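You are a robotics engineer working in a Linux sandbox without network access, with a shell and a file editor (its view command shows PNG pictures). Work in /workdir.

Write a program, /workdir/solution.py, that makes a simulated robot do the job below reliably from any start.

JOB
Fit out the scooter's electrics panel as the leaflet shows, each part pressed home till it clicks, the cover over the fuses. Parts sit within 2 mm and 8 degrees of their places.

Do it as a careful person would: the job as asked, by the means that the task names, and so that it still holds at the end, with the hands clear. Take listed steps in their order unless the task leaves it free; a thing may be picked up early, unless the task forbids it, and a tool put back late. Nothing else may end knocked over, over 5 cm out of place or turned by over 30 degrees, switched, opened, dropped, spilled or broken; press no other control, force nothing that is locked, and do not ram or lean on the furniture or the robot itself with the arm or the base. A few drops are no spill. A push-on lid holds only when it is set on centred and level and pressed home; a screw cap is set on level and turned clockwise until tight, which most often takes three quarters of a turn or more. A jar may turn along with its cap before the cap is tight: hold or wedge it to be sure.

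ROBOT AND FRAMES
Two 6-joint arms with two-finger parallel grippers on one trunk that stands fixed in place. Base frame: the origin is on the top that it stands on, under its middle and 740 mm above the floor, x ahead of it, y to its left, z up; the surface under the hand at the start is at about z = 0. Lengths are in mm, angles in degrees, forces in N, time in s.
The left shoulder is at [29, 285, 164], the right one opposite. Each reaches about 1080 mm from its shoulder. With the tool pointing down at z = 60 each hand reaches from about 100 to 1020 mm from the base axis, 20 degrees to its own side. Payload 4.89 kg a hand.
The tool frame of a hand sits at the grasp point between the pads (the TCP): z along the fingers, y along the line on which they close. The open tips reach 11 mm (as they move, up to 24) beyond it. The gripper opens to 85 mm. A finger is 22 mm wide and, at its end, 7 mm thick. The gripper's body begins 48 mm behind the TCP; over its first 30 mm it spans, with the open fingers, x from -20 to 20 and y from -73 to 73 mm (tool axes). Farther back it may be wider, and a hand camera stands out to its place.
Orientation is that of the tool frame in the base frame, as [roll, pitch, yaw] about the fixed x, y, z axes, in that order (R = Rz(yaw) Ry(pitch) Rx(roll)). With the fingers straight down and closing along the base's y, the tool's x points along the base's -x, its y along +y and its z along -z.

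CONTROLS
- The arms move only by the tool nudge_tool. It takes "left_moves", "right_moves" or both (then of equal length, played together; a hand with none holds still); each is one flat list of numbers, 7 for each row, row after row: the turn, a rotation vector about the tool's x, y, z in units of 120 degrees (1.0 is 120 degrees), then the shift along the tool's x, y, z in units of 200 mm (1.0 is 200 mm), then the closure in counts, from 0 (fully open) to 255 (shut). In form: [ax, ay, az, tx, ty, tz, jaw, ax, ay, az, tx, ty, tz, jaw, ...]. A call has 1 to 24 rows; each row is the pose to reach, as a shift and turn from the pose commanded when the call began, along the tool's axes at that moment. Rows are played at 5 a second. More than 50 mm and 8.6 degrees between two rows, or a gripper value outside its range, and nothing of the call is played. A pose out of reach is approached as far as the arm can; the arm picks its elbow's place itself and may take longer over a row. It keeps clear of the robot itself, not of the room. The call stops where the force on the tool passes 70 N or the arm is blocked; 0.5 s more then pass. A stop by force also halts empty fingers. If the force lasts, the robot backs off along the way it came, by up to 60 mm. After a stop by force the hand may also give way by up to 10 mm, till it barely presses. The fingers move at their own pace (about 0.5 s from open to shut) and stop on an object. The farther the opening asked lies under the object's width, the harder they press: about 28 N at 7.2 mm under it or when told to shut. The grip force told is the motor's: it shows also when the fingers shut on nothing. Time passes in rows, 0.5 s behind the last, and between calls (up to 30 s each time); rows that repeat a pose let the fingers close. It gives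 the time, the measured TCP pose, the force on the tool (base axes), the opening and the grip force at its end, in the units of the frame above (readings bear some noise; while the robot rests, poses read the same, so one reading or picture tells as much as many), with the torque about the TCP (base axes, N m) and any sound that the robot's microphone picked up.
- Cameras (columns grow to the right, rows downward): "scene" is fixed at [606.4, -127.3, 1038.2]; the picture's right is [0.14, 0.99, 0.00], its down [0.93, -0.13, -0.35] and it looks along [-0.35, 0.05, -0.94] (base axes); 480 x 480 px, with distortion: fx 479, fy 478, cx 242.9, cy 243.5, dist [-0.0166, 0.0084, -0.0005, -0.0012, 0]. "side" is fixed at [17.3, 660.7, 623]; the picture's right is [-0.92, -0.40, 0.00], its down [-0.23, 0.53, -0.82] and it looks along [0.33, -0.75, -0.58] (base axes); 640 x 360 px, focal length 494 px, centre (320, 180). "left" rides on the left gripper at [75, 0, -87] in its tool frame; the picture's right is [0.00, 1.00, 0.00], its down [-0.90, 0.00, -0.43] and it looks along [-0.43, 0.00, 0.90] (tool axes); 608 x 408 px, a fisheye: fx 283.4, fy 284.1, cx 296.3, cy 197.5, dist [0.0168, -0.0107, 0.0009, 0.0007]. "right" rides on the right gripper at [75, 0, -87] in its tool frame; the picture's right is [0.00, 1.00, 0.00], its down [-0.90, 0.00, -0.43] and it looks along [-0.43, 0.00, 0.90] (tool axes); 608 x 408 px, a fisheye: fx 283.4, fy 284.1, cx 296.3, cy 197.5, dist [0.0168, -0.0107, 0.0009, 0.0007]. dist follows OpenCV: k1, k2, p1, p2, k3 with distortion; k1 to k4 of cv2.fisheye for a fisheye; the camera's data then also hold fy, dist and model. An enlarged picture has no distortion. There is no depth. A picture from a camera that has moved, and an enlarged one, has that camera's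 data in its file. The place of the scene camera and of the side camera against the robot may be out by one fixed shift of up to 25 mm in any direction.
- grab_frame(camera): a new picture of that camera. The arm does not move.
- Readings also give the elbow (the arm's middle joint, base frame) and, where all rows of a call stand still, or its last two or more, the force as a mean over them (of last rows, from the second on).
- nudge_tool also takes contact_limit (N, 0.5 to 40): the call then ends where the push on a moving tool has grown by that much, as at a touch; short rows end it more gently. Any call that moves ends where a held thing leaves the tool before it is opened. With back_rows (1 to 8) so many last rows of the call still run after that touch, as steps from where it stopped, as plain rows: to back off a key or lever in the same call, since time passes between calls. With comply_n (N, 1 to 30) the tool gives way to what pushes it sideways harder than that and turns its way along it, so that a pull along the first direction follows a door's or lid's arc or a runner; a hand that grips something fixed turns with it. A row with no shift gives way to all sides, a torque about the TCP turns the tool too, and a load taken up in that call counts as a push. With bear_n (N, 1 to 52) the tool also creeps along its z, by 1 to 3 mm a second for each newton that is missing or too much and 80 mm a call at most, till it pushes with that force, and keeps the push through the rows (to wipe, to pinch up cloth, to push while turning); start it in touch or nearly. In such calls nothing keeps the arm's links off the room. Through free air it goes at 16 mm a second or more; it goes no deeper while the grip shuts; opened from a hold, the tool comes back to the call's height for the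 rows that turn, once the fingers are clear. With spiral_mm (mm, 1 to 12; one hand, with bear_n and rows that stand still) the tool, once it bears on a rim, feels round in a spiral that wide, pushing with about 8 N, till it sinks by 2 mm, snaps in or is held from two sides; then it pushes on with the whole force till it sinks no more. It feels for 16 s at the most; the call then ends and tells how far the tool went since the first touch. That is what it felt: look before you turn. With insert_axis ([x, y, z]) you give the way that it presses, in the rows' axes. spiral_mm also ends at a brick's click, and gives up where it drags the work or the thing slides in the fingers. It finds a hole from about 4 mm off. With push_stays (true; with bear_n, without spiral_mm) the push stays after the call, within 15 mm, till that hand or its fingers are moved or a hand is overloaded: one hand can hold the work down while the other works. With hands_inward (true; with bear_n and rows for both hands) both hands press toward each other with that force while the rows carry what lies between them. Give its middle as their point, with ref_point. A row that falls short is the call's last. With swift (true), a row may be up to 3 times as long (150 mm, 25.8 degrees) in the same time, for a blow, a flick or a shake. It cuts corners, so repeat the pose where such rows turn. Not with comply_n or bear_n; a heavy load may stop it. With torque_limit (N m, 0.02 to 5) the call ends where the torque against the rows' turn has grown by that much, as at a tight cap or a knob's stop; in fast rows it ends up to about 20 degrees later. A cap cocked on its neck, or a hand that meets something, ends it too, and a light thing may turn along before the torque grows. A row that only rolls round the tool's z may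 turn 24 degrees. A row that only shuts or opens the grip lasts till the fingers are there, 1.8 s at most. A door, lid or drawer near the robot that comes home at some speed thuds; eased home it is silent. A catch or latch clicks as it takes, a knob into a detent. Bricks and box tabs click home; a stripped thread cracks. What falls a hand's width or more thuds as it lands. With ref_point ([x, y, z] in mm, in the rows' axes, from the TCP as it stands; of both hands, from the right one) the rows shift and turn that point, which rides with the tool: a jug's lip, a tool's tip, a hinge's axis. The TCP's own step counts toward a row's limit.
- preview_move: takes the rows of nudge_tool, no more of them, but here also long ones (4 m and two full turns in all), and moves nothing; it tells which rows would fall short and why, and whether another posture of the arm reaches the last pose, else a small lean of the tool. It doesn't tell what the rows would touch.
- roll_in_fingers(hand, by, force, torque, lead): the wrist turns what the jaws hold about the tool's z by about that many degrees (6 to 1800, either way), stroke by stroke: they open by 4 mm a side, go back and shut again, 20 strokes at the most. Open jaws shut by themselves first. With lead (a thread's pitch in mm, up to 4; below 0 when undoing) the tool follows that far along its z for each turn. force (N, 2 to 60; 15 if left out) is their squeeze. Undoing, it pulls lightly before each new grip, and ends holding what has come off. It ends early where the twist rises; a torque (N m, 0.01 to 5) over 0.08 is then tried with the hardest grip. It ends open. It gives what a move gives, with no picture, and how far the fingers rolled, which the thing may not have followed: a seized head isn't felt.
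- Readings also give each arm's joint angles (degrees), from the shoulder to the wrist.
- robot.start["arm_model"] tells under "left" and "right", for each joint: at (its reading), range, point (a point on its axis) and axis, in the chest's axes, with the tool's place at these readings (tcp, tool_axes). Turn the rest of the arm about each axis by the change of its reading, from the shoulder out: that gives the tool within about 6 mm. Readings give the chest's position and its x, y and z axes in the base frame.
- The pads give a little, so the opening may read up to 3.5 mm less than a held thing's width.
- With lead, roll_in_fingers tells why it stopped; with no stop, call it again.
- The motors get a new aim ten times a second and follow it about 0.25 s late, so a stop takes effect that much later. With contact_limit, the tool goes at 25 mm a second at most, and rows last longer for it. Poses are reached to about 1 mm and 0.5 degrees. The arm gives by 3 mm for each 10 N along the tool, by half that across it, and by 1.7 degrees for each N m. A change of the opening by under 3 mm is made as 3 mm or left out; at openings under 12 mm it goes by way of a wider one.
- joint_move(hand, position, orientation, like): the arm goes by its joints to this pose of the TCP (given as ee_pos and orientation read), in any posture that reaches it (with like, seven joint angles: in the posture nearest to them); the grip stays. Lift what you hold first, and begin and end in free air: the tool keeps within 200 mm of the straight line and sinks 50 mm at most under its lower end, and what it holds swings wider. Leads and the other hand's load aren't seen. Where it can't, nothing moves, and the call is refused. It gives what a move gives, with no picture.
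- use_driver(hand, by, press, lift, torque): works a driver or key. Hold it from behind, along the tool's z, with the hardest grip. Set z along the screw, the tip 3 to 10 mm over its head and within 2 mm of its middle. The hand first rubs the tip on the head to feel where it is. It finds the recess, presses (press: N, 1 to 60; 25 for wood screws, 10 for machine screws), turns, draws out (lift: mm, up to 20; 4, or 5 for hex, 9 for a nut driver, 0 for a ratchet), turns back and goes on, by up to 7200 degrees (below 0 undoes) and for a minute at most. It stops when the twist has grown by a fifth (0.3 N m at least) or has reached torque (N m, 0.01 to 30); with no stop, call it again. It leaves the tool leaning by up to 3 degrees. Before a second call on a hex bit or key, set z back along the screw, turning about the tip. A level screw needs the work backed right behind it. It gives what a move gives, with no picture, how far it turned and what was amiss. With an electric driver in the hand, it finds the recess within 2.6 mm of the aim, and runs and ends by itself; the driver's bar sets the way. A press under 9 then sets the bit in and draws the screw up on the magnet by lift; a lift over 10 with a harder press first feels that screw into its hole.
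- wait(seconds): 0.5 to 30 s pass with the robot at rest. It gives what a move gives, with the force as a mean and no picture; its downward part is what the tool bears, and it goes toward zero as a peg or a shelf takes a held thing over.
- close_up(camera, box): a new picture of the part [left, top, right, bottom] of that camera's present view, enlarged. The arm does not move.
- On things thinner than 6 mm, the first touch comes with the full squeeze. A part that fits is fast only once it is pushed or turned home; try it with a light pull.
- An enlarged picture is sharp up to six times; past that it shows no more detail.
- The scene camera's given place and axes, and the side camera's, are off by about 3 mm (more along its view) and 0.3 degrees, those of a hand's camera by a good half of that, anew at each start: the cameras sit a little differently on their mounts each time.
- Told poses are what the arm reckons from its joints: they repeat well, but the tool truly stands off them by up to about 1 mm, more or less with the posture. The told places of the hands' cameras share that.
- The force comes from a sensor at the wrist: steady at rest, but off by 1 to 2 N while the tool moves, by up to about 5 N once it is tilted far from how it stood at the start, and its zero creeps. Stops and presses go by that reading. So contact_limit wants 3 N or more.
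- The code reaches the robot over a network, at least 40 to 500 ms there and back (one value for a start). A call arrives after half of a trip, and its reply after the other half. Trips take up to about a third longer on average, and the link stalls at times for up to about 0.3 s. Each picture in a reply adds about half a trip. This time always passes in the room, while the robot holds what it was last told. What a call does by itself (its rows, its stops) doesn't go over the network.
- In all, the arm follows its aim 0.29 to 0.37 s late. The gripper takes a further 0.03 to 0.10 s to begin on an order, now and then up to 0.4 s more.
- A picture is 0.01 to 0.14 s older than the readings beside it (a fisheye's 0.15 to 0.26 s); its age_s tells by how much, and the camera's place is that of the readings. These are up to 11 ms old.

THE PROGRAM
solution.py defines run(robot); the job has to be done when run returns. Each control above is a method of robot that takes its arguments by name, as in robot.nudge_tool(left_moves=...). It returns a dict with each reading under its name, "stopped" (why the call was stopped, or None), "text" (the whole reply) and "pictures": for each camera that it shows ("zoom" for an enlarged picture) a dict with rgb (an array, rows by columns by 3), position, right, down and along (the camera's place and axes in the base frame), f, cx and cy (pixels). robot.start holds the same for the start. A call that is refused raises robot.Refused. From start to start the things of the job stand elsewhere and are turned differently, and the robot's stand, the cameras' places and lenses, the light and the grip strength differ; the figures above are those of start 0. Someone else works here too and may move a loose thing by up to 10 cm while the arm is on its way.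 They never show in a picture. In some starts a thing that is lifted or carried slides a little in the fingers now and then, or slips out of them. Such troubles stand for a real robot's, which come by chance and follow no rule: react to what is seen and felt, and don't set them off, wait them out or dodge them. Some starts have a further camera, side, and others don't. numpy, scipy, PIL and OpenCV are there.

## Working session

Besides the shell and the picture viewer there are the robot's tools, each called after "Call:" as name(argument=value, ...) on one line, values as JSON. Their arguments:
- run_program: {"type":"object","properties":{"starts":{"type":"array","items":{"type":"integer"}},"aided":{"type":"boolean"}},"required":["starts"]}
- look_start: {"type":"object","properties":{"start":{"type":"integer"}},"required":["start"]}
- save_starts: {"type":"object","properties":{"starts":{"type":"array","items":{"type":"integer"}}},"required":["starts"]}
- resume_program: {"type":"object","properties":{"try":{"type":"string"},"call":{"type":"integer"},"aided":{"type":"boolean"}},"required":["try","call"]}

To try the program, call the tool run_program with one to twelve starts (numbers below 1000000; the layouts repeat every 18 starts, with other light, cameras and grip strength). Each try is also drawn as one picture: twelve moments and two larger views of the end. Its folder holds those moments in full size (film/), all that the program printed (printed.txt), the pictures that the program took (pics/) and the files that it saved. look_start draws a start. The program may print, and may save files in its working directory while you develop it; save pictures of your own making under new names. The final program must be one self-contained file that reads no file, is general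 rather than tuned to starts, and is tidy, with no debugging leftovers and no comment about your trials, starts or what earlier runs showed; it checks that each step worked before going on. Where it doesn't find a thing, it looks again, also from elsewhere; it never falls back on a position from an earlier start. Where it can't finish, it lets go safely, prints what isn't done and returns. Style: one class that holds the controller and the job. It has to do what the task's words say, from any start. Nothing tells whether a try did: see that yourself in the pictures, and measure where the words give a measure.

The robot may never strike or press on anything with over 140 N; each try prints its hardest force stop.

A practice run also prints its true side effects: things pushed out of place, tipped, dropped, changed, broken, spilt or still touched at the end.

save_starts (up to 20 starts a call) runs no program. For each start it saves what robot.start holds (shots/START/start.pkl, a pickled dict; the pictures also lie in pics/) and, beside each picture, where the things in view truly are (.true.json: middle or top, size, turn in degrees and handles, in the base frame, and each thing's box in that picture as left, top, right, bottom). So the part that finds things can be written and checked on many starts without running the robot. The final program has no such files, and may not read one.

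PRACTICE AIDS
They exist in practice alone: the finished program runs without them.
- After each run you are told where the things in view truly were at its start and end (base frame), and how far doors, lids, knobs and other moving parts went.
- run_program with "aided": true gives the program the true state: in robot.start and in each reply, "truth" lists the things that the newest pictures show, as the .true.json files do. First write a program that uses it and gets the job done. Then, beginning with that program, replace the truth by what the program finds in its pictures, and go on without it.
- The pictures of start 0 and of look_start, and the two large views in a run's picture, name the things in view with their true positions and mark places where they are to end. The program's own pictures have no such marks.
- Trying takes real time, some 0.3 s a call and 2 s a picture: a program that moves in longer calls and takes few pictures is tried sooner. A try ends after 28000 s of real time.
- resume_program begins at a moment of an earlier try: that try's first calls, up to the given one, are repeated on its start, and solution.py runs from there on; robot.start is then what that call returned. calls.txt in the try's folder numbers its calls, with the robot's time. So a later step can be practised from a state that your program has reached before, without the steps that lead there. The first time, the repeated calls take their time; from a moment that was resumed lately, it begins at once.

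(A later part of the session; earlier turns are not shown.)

```bash
cd /workdir; ls; cat o1.txt o2.txt | head -100; ps aux | grep fake | head; wc -l src/*.py debug.py fake.py
```

```text
__pycache__
at.pkl
ba.py
build.sh
cams2.pkl
debug.py
dev.py
e1.py
e2.py
e3.py
e4.py
ed.py
fake.py
lg.sh
lib0.py
m0.py
m1.py
mont.py
o1.txt
o2.txt
pg.py
pics
poses_0.pkl
poses_9.pkl
runs
shots
solution.py
src
src_old1
src_old2
start0
t1.py
t10.py
t11.py
t12.py
t13.py
t14.py
t15.py
t16.py
t17.py
t18.py
t19.py
t2.py
t20.py
t21.py
t22.py
t23.py
t24.py
t25.py
t26.py
t27.py
t3.py
t4.py
t5.py
t6.py
t7.py
t8.py
t9.py
v
yellow fuse: there is no clear way
yellow fuse: there is no clear way
yellow fuse: there is no clear way
yellow fuse: there is no clear way
yellow fuse: there is no clear way
yellow fuse: there is no clear way
yellow fuse: there is no clear way
yellow fuse: there is no clear way
yellow fuse: there is no clear way
yellow fuse: there is no clear way
yellow fuse: there is no clear way
yellow fuse: there is no clear way
yellow fuse: there is no clear way
yellow fuse: there is no clear way
yellow fuse: there is no clear way
yellow fuse: there is no clear way
yellow fuse: there is no clear way
yellow fuse: there is no clear way
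yellow fuse: there is no clear way
yellow fuse: there is no clear way
yellow fuse: there is no clear way
yellow fuse: there is no clear way
yellow fuse: there is no clear way
yellow fuse: there is no clear way
yellow fuse: there is no clear way
yellow fuse: there is no clear way
yellow fuse: there is no clear way
yellow fuse: there is no clear way
yellow fuse: there is no clear way
yellow fuse: there is no clear way
yellow fuse: there is no clear way
yellow fuse: there is no clear way
yellow fuse: there is no clear way
yellow fuse: there is no clear way
yellow fuse: there is no clear way
yellow fuse: there is no clear way
yellow fuse: there is no clear way
yellow fuse: there is no clear way
yellow fuse: there is no clear way
yellow fuse: there is no clear way
yellow fuse: there is no clear way
yellow fuse: there is no clear way
yellow fuse: there is no clear way
yellow fuse: there is no clear way
yellow fuse: there is no clear way
yellow fuse: there is no clear way
yellow fuse: there is no clear way
yellow fuse: there is no clear way
yellow fuse: there is no clear way
yellow fuse: there is no clear way
yellow fuse: there is no clear way
yellow fuse: there is no clear way
yellow fuse: there is no clear way
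yellow fuse: there is no clear way
yellow fuse: there is no clear way
yellow fuse: there is no clear way
yellow fuse: there is no clear way
yellow fuse: there is no clear way
yellow fuse: there is no clear way
Not done: the yellow fuse is not fitted.
Not done: the fuse cover is not fitted.
0 373s sim357 |sta l30^>60v|lam r30v>60^|fla l45^>45v|vol r0^>0^|ign r0^>0^|dio r30^>60v|gre r60^>30v|yel|blu r*15v r60^>30v|red r60^>30v|ora r*0^ r60^>30v|yel
starter relay: there is no clear way
starter relay: there is no clear way
starter relay: there is no clear way
starter relay: there is no clear way
starter relay: there is no clear way
starter relay: there is no clear way
starter relay: there is no clear way
starter relay: there is no clear way
starter relay: there is no clear way
starter relay: there is no clear way
starter relay: there is no clear way
starter relay: there is no clear way
starter relay: there is no clear way
starter relay: there is no clear way
starter relay: there is no clear way
starter relay: there is no clear way
starter relay: there is no clear way
starter relay: there is no clear way
starter relay: there is no clear way
starter relay: there is no clear way
starter relay: there is no clear way
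starter relay: there is no clear way
starter relay: there is no clear way
starter relay: there is no clear way
starter relay: there is no clear way
starter relay: there is no clear way
starter relay: there is no clear way
lamp relay: there is no clear way
lamp relay: there is no clear way
lamp relay: there is no clear way
lamp relay: there is no clear way
lamp relay: there is no clear way
lamp relay: there is no clear way
lamp relay: there is no clear way
lamp relay: there is no clear way
lamp relay: there is no clear way
lamp relay: there is no clear way
lamp relay: there is no clear way
agent     3941  0.0  0.0   4320  2636 ?        S    23:22   0:00 grep fake
  320 src/a_geometry.py
   41 src/b_camera.py
  178 src/c_fit.py
  228 src/d_plan.py
   87 src/e_grasp.py
  293 src/f_job.py
  239 src/g_look.py
  181 src/h_work.py
   86 debug.py
   47 fake.py
 1700 total
```

```bash
cd /workdir; cat src/a_geometry.py src/b_camera.py
```

```text
"""Fits out the scooter's electrics panel. Lengths are in mm, angles in degrees, poses are 4x4 matrices."""
import contextlib
import functools
import itertools
from types import SimpleNamespace as Record

import cv2
import numpy as np
from scipy.spatial.transform import Rotation

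# ---------------------------------------------------------------- poses


def shift(x=0.0, y=0.0, z=0.0):
    pose = np.eye(4)
    pose[:3, 3] = x, y, z
    return pose


def turn(axis, degrees):
    i, j = {"x": (1, 2), "y": (2, 0), "z": (0, 1)}[axis]
    c, s = np.cos(np.radians(degrees)), np.sin(np.radians(degrees))
    pose = np.eye(4)
    pose[i, i], pose[i, j], pose[j, i], pose[j, j] = c, -s, s, c
    return pose


def pose_of(rotation, position=(0, 0, 0)):
    pose = np.eye(4)
    pose[:3, :3], pose[:3, 3] = np.asarray(rotation)[:3, :3], position
    return pose


def inverse(pose):
    return pose_of(pose[:3, :3].T, -pose[:3, :3].T @ pose[:3, 3])


def apply(pose, points):
    return np.asarray(points, float) @ pose[:3, :3].T + pose[:3, 3]


def rotation_vector(pose):
    return Rotation.from_matrix(pose[:3, :3]).as_rotvec(degrees=True)


def spin(vector):
    return pose_of(Rotation.from_rotvec(vector, degrees=True).as_matrix())


def about(point, motion):
    """The turn `motion`, made round `point`."""
    return shift(*point) @ motion @ shift(*-np.asarray(point, float))


def apart(a, b):
    """Distance and angle between two poses."""
    cosine = (np.trace(a[:3, :3].T @ b[:3, :3]) - 1) / 2
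    return np.linalg.norm(a[:3, 3] - b[:3, 3]), np.degrees(np.arccos(np.clip(cosine, -1, 1)))


def between(a, b, share):
    pose = a @ spin(rotation_vector(inverse(a) @ b) * share)
    pose[:3, 3] = a[:3, 3] + share * (b[:3, 3] - a[:3, 3])
    return pose


def unit(vectors):
    vectors = np.asarray(vectors, float)
    return vectors / (np.linalg.norm(vectors, axis=-1, keepdims=True) + 1e-12)


def bearing(vector):
    return np.degrees(np.arctan2(vector[1], vector[0]))


def wrapped(degrees, period=360.0):
    return (degrees + period / 2) % period - period / 2


# ---------------------------------------------------------------- the things

CORNERS = np.array(list(itertools.product((-1, 1), repeat=3)))


def box(size, bottom=0.0, x=0.0, y=0.0, radius=0.0, colour=None, round=False, hollow=False):
    """An upright box (or cylinder) with rounded edges, in the frame of the thing that it belongs to."""
    half = np.array(size, float) / 2
    return Record(centre=np.array([x, y, bottom + half[2]]), half=half, radius=radius, colour=colour, round=round,
                  hollow=hollow)


def plugged(body, plug, seat, ways, fins=()):
    return Record(kind="unit", solids=[body, box((*plug, 8.5), radius=0.5, colour="black"), *fins], socket=plug,
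                  seat=seat, ways=ways)


def fuse(colour, y):
    blades = [box((5.1, 0.8, 6.5), x=x) for x in (-4.6, 4.6)]
    return Record(kind="fuse", solids=[box((19.1, 5.2, 13), 6.5, radius=0.7, colour=colour), *blades],
                  socket=(19.1, 5.2), seat=(-35, y), ways=2)


# The parts in the leaflet's order. A part's frame lies under its middle and has the panel's axes once it is fitted;
# `seat` is its place on the panel and `ways` tells in how many turns it fits there.
PARTS = {
    "starter relay": plugged(box((28, 28, 28), 8.5, radius=1.7, colour="black"), (20, 20), (45, 95), 4),
    "lamp relay": plugged(box((28, 28, 28), 8.5, radius=1.7, colour="purple"), (20, 20), (45, 40), 4),
    "flasher relay": plugged(box((30, 30, 32), 8.5, radius=1.2, colour="metal", round=True), (18, 18), (45, -15), 4),
    "voltage regulator": plugged(box((46, 44, 12), 8.5, radius=1.0, colour="grey"), (28, 28), (-30, -92), 2,
                                 [box((46, 2.4, 11), 19.7, y=y, radius=0.3) for y in np.linspace(-20.7, 20.7, 6)]),
    "ignition unit": plugged(box((40, 56, 22), 8.5, radius=1.9, colour="teal"), (24, 40), (45, -85), 2),
    "diode pack": plugged(box((16, 22, 20), 8.5, radius=1.6, colour="white"), (10, 16), (-35, -35), 2),
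    "green fuse": fuse("green", -1),
    "yellow fuse": fuse("yellow", 23),
    "blue fuse": fuse("blue", 47),
    "red fuse": fuse("red", 71),
    "orange fuse": fuse("orange", 95),
    "fuse cover": Record(kind="cover", solids=[box((33, 115, 24), radius=0.5, colour="black"), box((28, 110, 0))],
                         socket=None, seat=(-35, 47), ways=2),
}
LETTERING = box((18, 54, 0), 24)
PANEL_TOP, SOCKET_DEPTH = 24.6, 8.0
SOCKETS = [box((part.socket[0] + 6.8, part.socket[1] + 6.8, SOCKET_DEPTH), PANEL_TOP, *part.seat, hollow=True)
           for part in PARTS.values() if part.socket]
LABELS = [box((9, 18, 0), PANEL_TOP + 0.2, -66, part.seat[1], colour=part.solids[0].colour)
          for part in PARTS.values() if part.kind == "fuse"]
PINS = [box((4.1, 1.3, 0), PANEL_TOP + 0.3, *np.add(part.seat, np.multiply(part.socket, quarter)))
        for part in PARTS.values() if part.kind == "unit" for quarter in itertools.product((-0.25, 0.25), repeat=2)]
PANEL = [box((146, 254, PANEL_TOP), radius=2.6), *SOCKETS, *LABELS, *PINS]
PANEL_FITTINGS = [box((118, 300, 10)), box((80, 40, 24), x=35, y=145)]
BLOCK = [box((44, 160, 4.8), radius=0.5, colour="brown")] + [box((29.8, 15.6, 6.2), 4.8, y=32.1 * k) for k in range(-2, 3)]
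SHEET = box((2, 420, 303))
SHEET_LEAN = turn("y", 29.2)


def placed(pose, solids):
    """Obstacles (pose of the middle, half size, radius) for solids of a thing at `pose`."""
    return [(pose @ shift(*solid.centre), solid.half, 0.0) for solid in solids]


def hull_of(part):
    """A part's body with its fins, and its plug or blades."""
    body, (_, top) = part.solids[0], bounds(part.solids)
    bottom = body.centre[2] - body.half[2]
    return [box((*2 * body.half[:2], top[2] - bottom), bottom), *part.solids[1:3 if part.kind == "fuse" else 2]]


def leaflet_obstacles(pose):
    """`pose` lies in the middle of the sheet's lower edge, with x pointing away from its reader."""
    return [(pose @ SHEET_LEAN @ shift(5, 0, 152), np.array([8.0, 220, 156]), 0.0),
            (pose @ shift(140, 0, 70), np.array([55.0, 220, 70]), 0.0)]


TABLE = [(shift(400, 0, -50), np.array([1000.0, 1000, 50]), 0.2)]
POST = [(shift(0, 0, 10), np.array([0.0, 0, 20]), 50.0), (shift(-15, 0, 87), np.array([90.0, 27, 11]), 0.0),
        (shift(0, 0, 90) @ turn("y", -13) @ shift(0, 0, 400), np.array([0.0, 0, 400]), 22.0)]


def bounds(solids, pose=np.eye(4)):
    """The least and the greatest coordinates of a thing."""
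    centres = apply(pose, [solid.centre for solid in solids])
    half = np.array([solid.half for solid in solids]) @ np.abs(pose[:3, :3].T)
    return (centres - half).min(axis=0), (centres + half).max(axis=0)


def grown(obstacles, margin):
    return [(pose, half, radius + margin) for pose, half, radius in obstacles]


def stacked(obstacles):
    poses, half, radius = (np.array(column) for column in zip(*obstacles))
    return Record(poses=poses, half=half, radius=radius)


def ball_gaps(balls, stack):
    """The distance of each of the stacked obstacles from each of the balls (rows of x, y, z, radius)."""
    over = np.abs((balls[:, :3] - stack.poses[:, None, :3, 3]) @ stack.poses[:, :3, :3]) - stack.half[:, None]
    gaps = np.linalg.norm(np.maximum(over, 0), axis=2) + np.minimum(over.max(axis=2), 0)
    return gaps - balls[:, 3] - stack.radius[:, None]


def box_gaps(pose, solids, stack):
    """The gap from each of the stacked obstacles to the nearest solid of a thing.

    It is taken along the best separating axis, or from the solids' corners where the obstacle is round.
    """
    local = inverse(pose) @ stack.poses
    theirs = local[:, :3, :3].transpose(0, 2, 1)
    ours = np.broadcast_to(np.eye(3), theirs.shape)
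    axes = unit(np.hstack([ours, theirs, np.cross(ours[:, :, None], theirs[:, None]).reshape(-1, 9, 3) + 1e-6]))
    centres, half = np.array([solid.centre for solid in solids]), np.array([solid.half for solid in solids])
    gaps = (np.abs(axes @ (local[:, :3, 3:] - centres.T)) - np.abs(axes) @ half.T
            - np.abs(axes @ local[:, :3, :3]) @ stack.half[:, :, None]).max(axis=1).min(axis=1) - stack.radius
    blunt = stack.radius > 25
    if blunt.any():
        corners = apply(pose, (centres[:, None] + half[:, None] * CORNERS).reshape(-1, 3))
        round_ones = Record(poses=stack.poses[blunt], half=stack.half[blunt], radius=stack.radius[blunt])
        gaps[blunt] = ball_gaps(np.pad(corners, ((0, 0), (0, 1))), round_ones).min(axis=1)
    return gaps


def lattice(solid, spacing):
    """Points on the surface of a solid's box."""
    axes = [np.linspace(-half, half, int(np.ceil(2 * half / spacing)) + 1) for half in solid.half]
    points = np.array(list(itertools.product(*axes)))
    return points[(np.abs(points) > solid.half - 1e-6).any(axis=1)] + solid.centre


# ---------------------------------------------------------------- the arms

SIDE = {"left": 1, "right": -1}
DOWN = pose_of(np.diag([-1.0, 1.0, -1.0]))
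CAMERA = np.array([75.0, 0.0, -87.0])
UPPER_ARM, FOREARM, WRIST_ASIDE, WRIST_AHEAD, HAND = 425.0, 392.0, 134.0, 100.0, 242.0
PAD_WIDTH, PAD_THICKNESS, PAD_LENGTH, OPEN = 22.0, 6.6, 37.5, 85.0


def tip_reach(opening):
    """How far the finger tips lie beyond the TCP."""
    return np.sqrt(57.5 ** 2 - (opening / 2 - 5.65) ** 2) - 33.0


def finger_solids(opening):
    """Boxes round the pads, their holders and the links, in the tool frame."""
    tip, solids = tip_reach(opening), []
    for side in (-1, 1):
        inner = side * opening / 2
        solids += [box((PAD_WIDTH, PAD_THICKNESS, PAD_LENGTH), tip - PAD_LENGTH, y=inner + side * PAD_THICKNESS / 2),
                   box((15, 7, 36), tip - 42.5, y=inner + side * 10),
                   box((30, 34, 22), tip - 61, y=inner + side * 17)]
    return solids


def hand_blinds(tool, opening):
    """What a hand hides from its own camera."""
    return placed(tool, finger_solids(opening) + [box((40, 146, 45), -93)])


@functools.cache
def finger_sweep(width, slack):
    """The room that the fingers take from a hold on `width` till they are `slack` wider."""
    return finger_solids(width) + finger_solids(width + slack)


def hand_balls(tool, opening):
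    """Balls that cover the hand behind its fingers, with its camera."""
    reach = 46 + opening / 8
    balls = [(0, y, z, 20) for y in np.linspace(-reach, reach, 7) for z in (-62, -80)]
    balls += [(0, 0, z, 39) for z in np.arange(-112, -245, -22)] + [(0, 0, -HAND - 25, 45)]
    balls += [(81, y, -99, 20) for y in (-5, 5)] + [(52, 0, -116, 12)]
    balls = np.array(balls + [(-43, y, z, 16) for y in (-6, 6) for z in (-91, -108)], float)
    return np.column_stack([apply(tool, balls[:, :3]), balls[:, 3]])


def arm_frames(arm, joints):
    """The frames of shoulder, elbow, wrist and tool for six joint angles."""
    side = arm.side
    shoulder = shift(*arm.shoulder) @ turn("z", -side * joints[0]) @ turn("y", joints[1])
    elbow = shoulder @ shift(z=UPPER_ARM) @ turn("y", joints[2])
    wrist = elbow @ shift(z=FOREARM) @ turn("y", -joints[3])
    tool = (wrist @ shift(WRIST_AHEAD, -side * WRIST_ASIDE) @ turn("x", side * (joints[4] - 90))
            @ turn("z", side * joints[5]) @ DOWN @ shift(z=HAND))
    return shoulder, elbow, wrist, tool


def arm_joints(arm, tool, spare=5.0):
    """The elbow-up joint angles that reach a tool pose, or None."""
    centre = apply(tool, [0, 0, -HAND]) - arm.shoulder
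    radius = np.hypot(*centre[:2])
    if radius < WRIST_ASIDE + 40:
        return None
    heading = bearing(centre) + arm.side * np.degrees(np.arcsin(WRIST_ASIDE / radius))
    rest = turn("z", -heading) @ tool @ DOWN
    pitch = np.degrees(np.arctan2(rest[0, 2], rest[2, 2]))
    roll = -np.degrees(np.arcsin(np.clip(rest[1, 2], -1, 1)))
    twist = np.degrees(np.arctan2(rest[1, 0], rest[1, 1]))
    ahead = np.sqrt(radius ** 2 - WRIST_ASIDE ** 2) - WRIST_AHEAD * np.cos(np.radians(pitch))
    up = centre[2] + WRIST_AHEAD * np.sin(np.radians(pitch))
    cosine = (ahead ** 2 + up ** 2 - UPPER_ARM ** 2 - FOREARM ** 2) / (2 * UPPER_ARM * FOREARM)
    if abs(cosine) > 0.93:
        return None
    bend = np.arccos(cosine)
    lean = np.degrees(np.arctan2(ahead, up) - np.arctan2(FOREARM * np.sin(bend), UPPER_ARM + FOREARM * cosine))
    joints = np.array([-arm.side * heading, lean, np.degrees(bend), lean + np.degrees(bend) - pitch,
                       90 + arm.side * roll, arm.side * twist])
    if (joints < arm.limits[:, 0] + spare).any() or (joints > arm.limits[:, 1] - spare).any():
        return None
    return joints


def arm_balls(arm, joints):
    """Balls that cover the forearm and the wrist."""
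    _, elbow, wrist, _ = arm_frames(arm, joints)
    aside = -arm.side
    forearm = apply(elbow, [(0, aside * 7, z) for z in np.linspace(0, FOREARM, 9)])
    housings = apply(wrist, [(0, aside * y, 0) for y in (-20, 30, 80, 134)]
                     + [(x, aside * WRIST_ASIDE, 0) for x in (-25, 50, 100)])
    return np.column_stack([np.vstack([forearm, housings]), [62] + [45] * 15])


def trunk_obstacles(arm, joints):
    """The base, shoulder and upper arm."""
    shoulder = arm_frames(arm, joints)[0]
    return [(shift(*arm.shoulder) @ shift(z=-85), np.array([0.0, 0, 80]), 72.0),
            (shoulder @ shift(y=-arm.side * 75), np.array([0.0, 85, 0]), 62.0),
            (shoulder @ shift(0, -arm.side * 138, UPPER_ARM / 2), np.array([0.0, 0, UPPER_ARM / 2]), 56.0)]


def limb_obstacles(arm, joints):
    """The forearm, wrist and hand."""
    _, elbow, wrist, tool = arm_frames(arm, joints)
    return [(elbow @ shift(z=FOREARM / 2), np.array([0.0, 0, FOREARM / 2]), 60.0),
            (wrist @ shift(40, -arm.side * 60), np.array([60.0, 75, 0]), 50.0),
            (tool @ shift(20, 0, -130), np.array([50.0, 40, 120]), 35.0)]


def arm_of(start, hand):
    model = start["arm_model"][hand]
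    return Record(side=SIDE[hand], shoulder=np.add(model["point"][0], start["chest position"]),
                  limits=np.delete(np.array(model["range"], float), 2, axis=0))


# ---------------------------------------------------------------- pictures

MOUNT = pose_of(np.array([[0, 1, 0], [-0.90257, 0, -0.43054], [-0.43054, 0, 0.90257]]).T, CAMERA)


def view_of(picture):
    """A picture with its camera's pose (x right, y down, z ahead) and lens."""
    axes = np.array([picture["right"], picture["down"], picture["along"]], float).T
    return Record(rgb=picture["rgb"], pose=pose_of(Rotation.from_matrix(axes).as_matrix(), picture["position"]),
                  focal=np.array([picture["f"], picture.get("fy", picture["f"])]),
                  centre=np.array([picture["cx"], picture["cy"]]),
                  fisheye=picture["dist"] if picture.get("model") == "fisheye" else None, blinds=[])


def project(view, points):
    """Where points show in a view, in pixel indices."""
    local = (np.asarray(points, float) - view.pose[:3, 3]) @ view.pose[:3, :3]
    if view.fisheye is None:
        plane = local[..., :2] / np.maximum(local[..., 2:], 1e-6)
    else:
        aside = np.linalg.norm(local[..., :2], axis=-1, keepdims=True) + 1e-9
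        angle = np.arctan2(aside, local[..., 2:])
        bent = angle * (1 + sum(k * np.minimum(angle, 1.3) ** (2 * i + 2) for i, k in enumerate(view.fisheye)))
        plane = local[..., :2] / aside * bent
    return plane * view.focal + view.centre - 0.5


def sample(image, pixels):
    """Interpolated values of an image at an array of pixel positions."""
    flat = np.asarray(pixels, np.float32).reshape(-1, 2)
    padded = np.zeros((-(-len(flat) // 512) * 512 or 512, 2), np.float32)
    padded[:len(flat)] = flat
    values = cv2.remap(image, padded.reshape(-1, 512, 2), None, cv2.INTER_LINEAR, borderMode=cv2.BORDER_REPLICATE)
    return values.reshape(len(padded), -1)[:len(flat)].reshape(np.shape(pixels)[:-1] + image.shape[2:])


def in_picture(view, pixels, border=3):
    height, width = view.rgb.shape[:2]
    return ((pixels >= border) & (pixels < [width - border, height - border])).all(axis=-1)
```

```bash
cd /workdir; kill 3913 3914; cat src/c_fit.py src/d_plan.py
```

```text
# ---------------------------------------------------------------- fitting models to pictures


def edges_of(solid):
    """Rows of: a point on an edge's core line, its direction, and the normals of the two faces that meet there."""
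    if not hasattr(solid, "edges"):
        core, axes, rows = solid.half - solid.radius, np.eye(3), []
        if solid.round:
            for angle, up in itertools.product(np.arange(0, 360, 9.0), (-axes[2], axes[2])):
                out, along = turn("z", angle)[:3, :2].T
                rows.append((out * core[0] + up * core[2], along, out, up))
        else:
            for k, a, b in itertools.product(range(3), (-1, 1), (-1, 1)):
                first, second = a * axes[k - 1], b * axes[k - 2]
                count = int(3.5 * np.sqrt(core[k])) if core[k] > 0.5 else 0
                for share in (np.arange(count) * 2 + 1 - count) / max(count, 1):
                    rows.append(((first + second + share * axes[k]) * core, axes[k], first, second))
        solid.edges = np.array(rows)
    return solid.edges


def pad_lines(opening):
    """A solid that is nothing but the sharp edges of the two pads, as the hand's camera sees them."""
    tip, x, rows = tip_reach(opening), PAD_WIDTH / 2 - 0.15, []
    back = tip - PAD_LENGTH + 0.3
    for side in (-1, 1):
        inner, outer = side * opening / 2, side * (opening / 2 + PAD_THICKNESS)
        lines = [((a, y, back), (a, y, tip - 5)) for a, y in ((x, inner), (x, outer), (-x, inner))]
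        lines += [((x, inner, z), (x, outer, z)) for z in (back, tip - 3.4)] + [((-6, inner, tip), (6, inner, tip))]
        for start, end in np.array(lines):
            rows += [(point, unit(end - start), (0, 0, -1), (0, 0, 1)) for point in np.linspace(start, end, 12)[1:-1]]
    solid = box((0, 0, 0))
    solid.edges = np.array(rows)
    return solid


def hidden(points, eye, obstacles, margin=0.0):
    """Tells which points have an obstacle, grown by `margin`, between them and the eye."""
    if not obstacles:
        return np.zeros(len(points), bool)
    stack = stacked(obstacles)
    half = (stack.half + stack.radius[:, None] + margin)[:, None]
    start = (points[None] - stack.poses[:, None, :3, 3]) @ stack.poses[:, :3, :3]
    way = (eye - points) @ stack.poses[:, :3, :3] + 1e-9
    near, far = (-np.sign(way) * half - start) / way, (np.sign(way) * half - start) / way
    return (np.maximum(near.max(axis=2), 0) < np.minimum(far.min(axis=2), 1)).any(axis=0)


def cores(solids):
    """Obstacles that lie just inside the solids."""
    obstacles = []
    for solid in solids:
        half = solid.half - 0.3 * solid.radius - 0.1
        if solid.round:
            obstacles += [(shift(*solid.centre) @ turn("z", angle), half * [0.97, 0.24, 1], 0.0)
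                          for angle in np.arange(0, 180, 22.5)]
        elif half.min() > 0 and not solid.hollow:
            obstacles.append((shift(*solid.centre), half, 0.0))
    return obstacles


def outline(view, solids, pose, blinds=()):
    """The visible edges of a thing: points, their pixels, normals in the picture and weights."""
    eye, pieces = apply(inverse(pose), view.pose[:3, 3]), []
    for solid in solids:
        rows = edges_of(solid)
        if solid.round:
            towards = eye - solid.centre
            aside = np.degrees(np.arccos(min(1.0, solid.half[0] / np.hypot(*towards[:2]))))
            core = solid.half - solid.radius
            frames = [turn("z", bearing(towards) + side * aside)[:3, :3] @ np.diag([1, -side, 1]) for side in (-1, 1)]
            flanks = [(f @ [core[0], 0, z], f[:, 2], f @ [0.7, 0.7, 0], f @ [0.7, -0.7, 0])
                      for f in frames for z in np.linspace(-core[2], core[2], 16)]
            rows = np.concatenate([rows, np.array(flanks)])
        points, along, first, second = rows[:, 0] + solid.centre, rows[:, 1], rows[:, 2], rows[:, 3]
        rays = unit(eye - points)
        facing = np.array([(rays * first).sum(axis=1), (rays * second).sum(axis=1)])
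        rim = facing.min(axis=0) <= 0
        across = unit(np.cross(along, rays))
        across *= np.copysign(1, (across * (first + second)).sum(axis=1, keepdims=True))
        points = points + solid.radius * np.where(rim[:, None], across, unit(first + second))
        weights = np.where(rim, 1.0, 0.5 * np.clip(facing.min(axis=0) * 4, 0, 1))
        pieces.append(np.column_stack([points, along, across, weights])[facing.max(axis=0) > 0])
    rows = np.vstack(pieces)
    rows = rows[~hidden(rows[:, :3], eye, cores(solids))]
    points, along, across = apply(pose, rows[:, :3]), rows[:, 3:6] @ pose[:3, :3].T, rows[:, 6:9] @ pose[:3, :3].T
    pixels = project(view, points)
    step = project(view, points + along) - pixels
    normals = unit(step[:, ::-1] * [1, -1])
    normals *= np.sign(((project(view, points + across) - pixels) * normals).sum(axis=1, keepdims=True))
    keep = in_picture(view, pixels) & ~hidden(points, view.pose[:3, 3], [*view.blinds, *blinds], 1.5)
    return Record(points=points[keep], pixels=pixels[keep], normals=normals[keep], weights=rows[keep, 9],
                  share=keep.mean() if len(keep) else 0.0)


def tones(view):
    """The picture as logarithms of brightness, redness and blueness, in which shadows change only the first."""
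    if not hasattr(view, "tones"):
        red, green, blue = np.log(cv2.GaussianBlur(view.rgb.astype(np.float32), (0, 0), 0.8) + 12).transpose(2, 0, 1)
        view.tones = np.dstack([(red + green + blue) / 3, red - green, blue - green])
    return view.tones


def scale_at(view, point):
    """Pixels to the millimetre."""
    return view.focal[0] / np.linalg.norm(np.asarray(point) - view.pose[:3, 3])


def edge_peaks(view, edges, reach):
    """Offsets (pixels) and strengths of the picture's edges within `reach` pixels across each model edge."""
    offsets = np.arange(-int(reach) - 3, int(reach) + 4.0)
    along = edges.normals[:, ::-1] * [1, -1]
    spots = (edges.pixels[:, None, None] + offsets[:, None, None] * edges.normals[:, None, None]
             + np.array([-2.0, 0, 2])[:, None] * along[:, None, None])
    profile = sample(tones(view), spots).mean(axis=2)
    contrast = np.linalg.norm((profile[:, 3:-1] - profile[:, 1:-3]) * [1, 1.5, 1.5], axis=2)
    # An edge is placed by plain brightness, since logarithms would pull it toward its dark side.
    slope = np.linalg.norm((profile[:, 2:] - profile[:, :-2]) * [1, 1.5, 1.5], axis=2) * np.exp(profile[:, 1:-1, 0])
    before, here, after = slope[:, :-2], slope[:, 1:-1], slope[:, 2:]
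    fine = 0.5 * (before - after) / np.minimum(before - 2 * here + after, -1e-6)
    strength = np.where((here > before) & (here >= after), contrast ** 2 / (contrast ** 2 + 0.06 ** 2), 0)
    return offsets[2:-2] + np.clip(fine, -0.5, 0.5), strength


def fit(view, solids, pose, spread, axes=DOWN, blinds=(), reach=3.0):
    """Moves a thing till its edges lie on the picture's, from up to `reach` off.

    `spread` tells how far it may shift along and turn about `axes`. Gives the pose, a score from 0 to 1 and the share
    of the edges that is in view.
    """
    pivot, axes, spread = apply(pose, solids[0].centre), axes[:3, :3], np.array(spread, float) + 1e-4
    scale, moved = scale_at(view, pivot), np.zeros(6)
    finest = max(1.0, 0.25 * scale)
    for width in np.geomspace(max(0.6 * reach * scale, finest), finest, 4):
        edges = outline(view, solids, pose, blinds)
        if len(edges.points) < 12:
            return Record(pose=pose, score=0.0, share=0.0)
        offsets, strength = edge_peaks(view, edges, 2.5 * width)
        slide = np.stack([((project(view, edges.points + axis) - edges.pixels) * edges.normals).sum(axis=1)
                          for axis in axes.T], axis=1)
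        effect = np.hstack([slide, np.radians(np.cross((edges.points - pivot) @ axes, slide))])
        step = np.zeros(6)
        for _ in range(6):
            pull = strength * np.exp(-0.5 * ((offsets - (effect @ step)[:, None]) / width) ** 2)
            total = pull.sum(axis=1) + 1e-9
            weighted = effect.T * edges.weights * total / (total + 0.3) / (2 * width) ** 2
            step = np.linalg.solve(weighted @ effect + np.diag(spread ** -2.0),
                                   weighted @ ((pull * offsets).sum(axis=1) / total) - moved / spread ** 2)
        moved += step
        pose = shift(*axes @ step[:3]) @ about(pivot, spin(axes @ step[3:])) @ pose
        pivot = pivot + axes @ step[:3]
    return Record(pose=pose, score=np.average(pull.max(axis=1), weights=edges.weights + 1e-9), share=edges.share)


def edge_field(view, blur):
    """Blurred edge strength by direction: the picture's saturated structure tensor (xx, xy, yy)."""
    slopes = [cv2.Sobel(tones(view), cv2.CV_32F, *order) * np.float32([0.25, 0.37, 0.37]) for order in ((1, 0), (0, 1))]
    field = np.dstack([(slopes[i] * slopes[j]).sum(axis=2) for i, j in ((0, 0), (0, 1), (1, 1))])
    return cv2.GaussianBlur(field / (field[..., :1] + field[..., 2:] + 0.12 ** 2), (0, 0), blur)


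def sweep(view, solids, poses, radius, step, blinds=()):
    """Slides each pose over the table by up to `radius`; gives the best place of each, the likeliest first."""
    middle = apply(poses[0], solids[0].centre)
    field = edge_field(view, max(0.7, 0.55 * step * scale_at(view, middle)))
    span = np.arange(-(radius // step), radius // step + 1) * step
    shifts = np.array([(x, y, 0) for x in span for y in span if np.hypot(x, y) <= radius])
    slides, results = project(view, middle + shifts) - project(view, middle), []
    for pose in poses:
        edges = outline(view, solids, pose, blinds)
        if len(edges.points) >= 12:
            x, y = edges.normals.T
            across = np.column_stack([x * x - 0.4 * y * y, 2.8 * x * y, y * y - 0.4 * x * x]) * edges.weights[:, None]
            scores = np.einsum("spk,pk->s", sample(field, edges.pixels + slides[:, None]), across) / edges.weights.sum()
            results.append((scores.max(), shift(*shifts[scores.argmax()]) @ pose))
    return [pose for _, pose in sorted(results, key=lambda result: -result[0])]


# ---------------------------------------------------------------- charts: pictures laid onto the table's plane

# Per colour: the direction in which it lies from the table's in the plane of redness and blueness, the tolerance of
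# that direction, and the least distance.
HUES = {"red": (6, 28, 0.42), "orange": (-50, 22, 0.42), "yellow": (-92, 19, 0.4), "green": (-150, 22, 0.3),
        "teal": (168, 18, 0.3), "blue": (122, 24, 0.42), "purple": (68, 24, 0.36), "brown": (-28, 42, 0.1)}
# Per neutral colour: the range of its brighter patches against the table, and the share of it that doesn't mirror it.
SHADES = {"black": (-9, -0.2, 0.9), "white": (0.15, 9, 0.85), "metal": (0.15, 9, 0.55), "grey": (-9, 9, 0.65)}
AROUND = unit(list(itertools.product((-1, 0, 1), repeat=3)))


def footprint(eye, points, height=0.0):
    """Where the rays from the eye through points reach a height."""
    points = np.asarray(points, float)
    return eye + (points - eye) * (eye[2] - height) / np.maximum(eye[2] - points[..., 2:], 10)


def cells_of(chart, points):
    """The (column, row) of the cells that points hide from the chart's camera."""
    return (footprint(chart.eye, points) - chart.points[0, 0])[..., 1::-1] / chart.cell


def shadow(chart, obstacles, margin=0.0):
    """The cells that obstacles, grown by `margin`, hide from the chart's camera."""
    mask = np.zeros(chart.points.shape[:2], np.uint8)
    for pose, half, radius in obstacles:
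        core = apply(pose, lattice(Record(half=half, centre=0), 60))
        points = (core[:, None] + AROUND * (radius + margin)).reshape(-1, 3)
        points = points[points[:, 2] < chart.eye[2] - 12]
        points[:, 2] = np.maximum(points[:, 2], 0)
        if len(points):
            cv2.fillConvexPoly(mask, cv2.convexHull(cells_of(chart, points).round().astype(np.int32)), 1)
    return mask > 0


def chart_of(view, obstacles, middle=(420, 0), half=(420, 800), cell=2.0):
    """Lays a view onto a piece of the table's plane: which cells it shows past the obstacles, and their tones."""
    spans = [np.arange(middle[k] - half[k], middle[k] + half[k], cell) for k in range(2)]
    chart = Record(eye=view.pose[:3, 3], cell=cell, points=np.stack(np.meshgrid(*spans, [0], indexing="ij"), -1)[:, :, 0])
    pixels, rays = project(view, chart.points), unit(chart.points - chart.eye)
    chart.seen = in_picture(view, pixels) & (rays @ view.pose[:3, 2] > 0.5) & ~shadow(chart, [*view.blinds, *obstacles], 3)
    chart.steep = rays[..., 2] < -0.45
    blurred = cv2.GaussianBlur(view.rgb.astype(np.float32), (0, 0), max(0.8, 0.4 * cell * scale_at(view, [*middle[:2], 0])))
    red, green, blue = np.log(sample(blurred, pixels) + 4).transpose(2, 0, 1)
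    chart.tones = np.dstack([(red + green + blue) / 3, red - green, blue - green])
    return chart


def table_tone(chart):
    """The tone of the bare table, which is the yellowest of the large surfaces."""
    tones = chart.tones[chart.seen & chart.steep]
    low, high = np.percentile(tones[:, 2], (5, 40))
    return np.median(tones[(tones[:, 2] >= low) & (tones[:, 2] <= high)], axis=0)


def colour_mask(chart, colour):
    """The cells of a colour. "table" is the bare table; black, white and all between count as one."""
    _, red, blue = (chart.tones - chart.table).transpose(2, 0, 1)
    if colour == "table":
        return chart.seen & (np.abs(red - 0.04) < 0.16) & (np.abs(blue) < 0.11)
    if colour in HUES:
        hue, width, least = HUES[colour]
        return chart.seen & (np.abs(wrapped(bearing([red, blue]) - hue)) < width) & (np.hypot(red, blue) > least)
    return chart.seen & (np.abs(red) < 0.2) & (blue < 0.36) & (blue - 0.4 * np.maximum(red, 0) > 0.085)


def disc(chart, diameter):
    return cv2.getStructuringElement(cv2.MORPH_ELLIPSE, (int(diameter / chart.cell) | 1,) * 2)


def blobs(chart, mask, thinnest, least):
    """(middle, radius) of each patch that is `thinnest` across and `least` square millimetres large, largest first."""
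    patches = cv2.morphologyEx(mask.astype(np.uint8), cv2.MORPH_CLOSE, np.ones((3, 3)))
    patches = cv2.morphologyEx(patches, cv2.MORPH_OPEN, disc(chart, thinnest))
    contours = cv2.findContours(patches, cv2.RETR_EXTERNAL, cv2.CHAIN_APPROX_NONE)[0]
    circles = [cv2.minEnclosingCircle(contour) for contour in sorted(contours, key=cv2.contourArea, reverse=True)
               if (cv2.contourArea(contour) + len(contour) / 2) * chart.cell ** 2 >= least]
    return [(chart.points[0, 0] + chart.cell * np.array([row, column, 0]), chart.cell * radius)
            for (column, row), radius in circles]


def cover_scores(charts, colour, inside, outside, poses):
    """For each pose, how well the points `inside` have a colour in the charts and those `outside` have not."""
    points = np.vstack([inside, outside])
    signs = np.concatenate([np.full(len(inside), 1 / len(inside)), np.full(len(outside), -1 / len(outside))])
    moved = (points @ poses[:, :3, :3].transpose(0, 2, 1) + poses[:, None, :3, 3]).astype(np.float32)
    scores = np.zeros(len(poses))
    for chart in charts:
        votes = cv2.GaussianBlur(np.float32(2 * colour_mask(chart, colour) - 1.0) * chart.seen, (0, 0), 2.5)
        scores += sample(np.pad(votes[1:-1, 1:-1], 1), cells_of(chart, moved)) @ signs
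    return scores


def pose_grid(xs, ys, yaws):
    return np.array([shift(x, y) @ heading for heading in [turn("z", yaw) for yaw in yaws] for x in xs for y in ys])


def faces(charts, colour, frame, size, poses):
    """Yields the likely poses of a thing with a face of one colour, of `size` and in the x-y plane of `frame`."""
    corners = np.array([(x, y, 0) for x in np.linspace(-1, 1, 5) for y in np.linspace(-1, 1, 7)
                        if max(abs(x), abs(y)) == 1])
    half = np.array([*size, 0]) / 2
    inside, outside = apply(frame, corners * (half - 8)), apply(frame, corners * (half + 14))
    scores, steps = cover_scores(charts, colour, inside, outside, poses), np.arange(-12, 13, 3.0)
    for _ in range(6):
        pose = poses[scores.argmax()]
        near = pose @ pose_grid(steps, steps, range(-8, 9))
        yield near[cover_scores(charts, colour, inside, outside, near).argmax()]
        scores[np.linalg.norm(poses[:, :3, 3] - pose[:3, 3], axis=1) < 45] = -np.inf


def fixture(views, solids, guesses, turns=(0,)):
    """The best fit of a large thing that stands near one of the guesses."""
    found = [fit(view, solids, pose, [8, 8, 0, 0, 0, 4], reach=4) for guess in guesses for view in views
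             for pose in sweep(view, solids, [about(guess[:3, 3], turn("z", whole + fine)) @ guess for whole in turns
                                              for fine in range(-6, 7, 3)], 20, 2)[:2]]
    for result in found:
        result.score *= min(1.0, result.share / 0.7)
    return max(found, key=lambda result: result.score, default=Record(pose=None, score=0.0))


def table_edges(charts):
    """How far the bare table reaches ahead, to the left and to the right."""
    bare = sum(colour_mask(chart, "table").astype(float) for chart in charts)
    seen = sum(chart.seen.astype(float) for chart in charts)
    x, y = charts[0].points[..., 0], charts[0].points[..., 1]
    edges = []
    for along, band in ((x, np.abs(y) < 480), (y, np.abs(x - 370) < 180), (-y, np.abs(x - 370) < 180)):
        steps = np.maximum((along[band] - 400) // 6, 0).astype(int)
        shown, plain = np.bincount(steps, seen[band]), np.bincount(steps, bare[band])
        good, bad = (shown > 40) & (plain > 0.5 * shown), (shown > 40) & (plain < 0.4 * shown)
        end = np.flatnonzero(bad[2:] & bad[1:-1] & bad[:-2]).min(initial=len(bad))
        edges.append(403.0 + 6 * np.flatnonzero(good[:end]).max(initial=0))
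    return edges


# ---------------------------------------------------------------- recognising the parts


def middle_of(part, pose):
    return apply(pose, part.solids[0].centre)


def stances(part):
    """The ways in which a part can rest over the origin, with the period of each in yaw and how tall it stands."""
    ways = [(np.eye(4), 360 / part.ways), (turn("x", 180), 360 / part.ways), (turn("x", 90), 360)]
    found = []
    for tipped, period in ways + [(turn("y", 90), 360)] * (part.ways == 2):
        low, high = bounds(part.solids, tipped)
        x, y, _ = middle_of(part, tipped)
        tallness = (high - low)[2] / (high - low)[:2].min()
        found.append(Record(pose=shift(-x, -y, -low[2]) @ tipped, period=period, tallness=tallness))
    return found


def family_of(name):
    """The parts that share a part's colour; black, white and all between count as one."""
    def tint(part):
        return part.solids[0].colour in HUES and part.solids[0].colour
    return [other for other, part in PARTS.items() if tint(part) == tint(PARTS[name])]


def agreement(chart, part, pose):
    """Up to 1: how well the part's colour fills its outline and the bare table surrounds it."""
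    body, plug, whole = (np.uint8(shadow(chart, [(pose @ place, half, 0) for place, half, _ in cores(solids)]))
                         for solids in (part.solids[:1], part.solids[1:2], part.solids))
    eye, bare = apply(inverse(pose), chart.eye), colour_mask(chart, "table")
    if eye[2] > SOCKET_DEPTH:
        plug[body > 0] = 0
    else:
        body[plug > 0] = 0
    inside, plug = ((cv2.erode(mask, disc(chart, 2.5)) > 0) & chart.seen for mask in (body, plug))
    ring = (cv2.dilate(whole, disc(chart, 9)) > cv2.dilate(whole, disc(chart, 3))) & chart.seen & ~chart.known
    if not inside.any():
        return 0.0
    colour, light = part.solids[0].colour, chart.tones[..., 0] - chart.table[0]
    (darkest, lightest, plain), shade = SHADES.get(colour, (-9, 9, 1)), np.percentile(light[inside], 75)
    score = (min(colour_mask(chart, colour)[inside].mean() / plain, 1.0)
             - min(max(darkest - shade, shade - lightest, 0), 0.5) - 1.5 * (ring & ~bare).sum() / (ring.sum() + 30))
    if part.kind == "unit":
        score -= 0.5 * (plug & (light > -1) & (bare | (light > 0))).sum() / (plug.sum() + 15)
    if part.kind == "cover":
        letters = inside & (cv2.morphologyEx(light, cv2.MORPH_TOPHAT, disc(chart, 4.5)) > 0.4)
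        place = inside & shadow(chart, placed(pose, [LETTERING])) & (eye[2] > 2 * LETTERING.centre[2])
        score += (0.3 * ((letters & place).sum() - (letters & ~place).sum()) / (letters.sum() + 20)
                  - 0.3 * max(place.sum() - 15 * (letters & place).sum(), 0) / (place.sum() + 40))
    return score


def by_lettering(view, part, pose):
    """Turns a can about its axis so that it is square with the word on its top, if that can be read."""
    body = part.solids[0]
    top, span = body.centre + [0, 0, body.half[2]], np.arange(-13, 13, 0.25)
    if not body.round or unit(apply(inverse(pose), view.pose[:3, 3]) - top)[2] < 0.45:
        return pose
    spots = np.array([(x, y, 0) for x in span for y in span if np.hypot(x, y) < 12.8])
    light = sample(tones(view), project(view, apply(pose, top + spots)))[:, 0]
    ink = spots[light < np.median(light) - max(0.2, 0.5 * (np.median(light) - np.percentile(light, 4)))]
    if len(ink) < 0.03 * len(spots):
        return pose
    angles = np.arange(0, 180, 0.5)
    heights = [np.ptp(np.percentile(ink @ turn("z", angle)[:3, 1], (2, 98))) for angle in angles]
    return pose @ turn("z", wrapped(angles[np.argmin(heights)], 90)) if min(heights) < 0.45 * max(heights) else pose


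def rested(view, chart, part, pose, blinds=()):
    """Fits a resting part; the score also counts the colours."""
    roll = 30 if part.solids[0].round and abs(pose[2, 2]) < 0.5 else 0
    found = fit(view, part.solids, pose, [5, 5, 0, roll, 0, 10], turn("z", bearing(pose[:3, 2])), blinds, reach=2)
    found.edges = found.score
    found.score = (found.score + agreement(chart, part, found.pose)) / 2
    return found


def recognise(view, chart, part, point, radius, blinds=(), floor=0.0):
    """The likeliest pose of a part that rests at the height `floor` within `radius` of the ray through `point`."""
    found = []
    for stance in stances(part):
        x, y, _ = footprint(chart.eye, point, floor + middle_of(part, stance.pose)[2])
        rolls = (0, 30, 60) if part.solids[0].round and stance.period == 360 else (0,)
        poses = [shift(x, y, floor) @ turn("z", yaw) @ stance.pose @ turn("z", roll) for roll in rolls
                 for yaw in np.arange(0, stance.period, min(9, 200 / part.solids[0].half.max()))]
        for pose in sweep(view, part.solids, poses, radius, max(1.3, radius / 12), blinds)[:3 + len(rolls)]:
            found.append(rested(view, chart, part, pose, blinds))
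            found[-1].score -= 0.03 * max(0, stance.tallness - 1.5) + 0.04 * (pose[2, 2] < -0.5)
    return max(found, key=lambda result: result.score, default=Record(pose=None, score=0.0))
```

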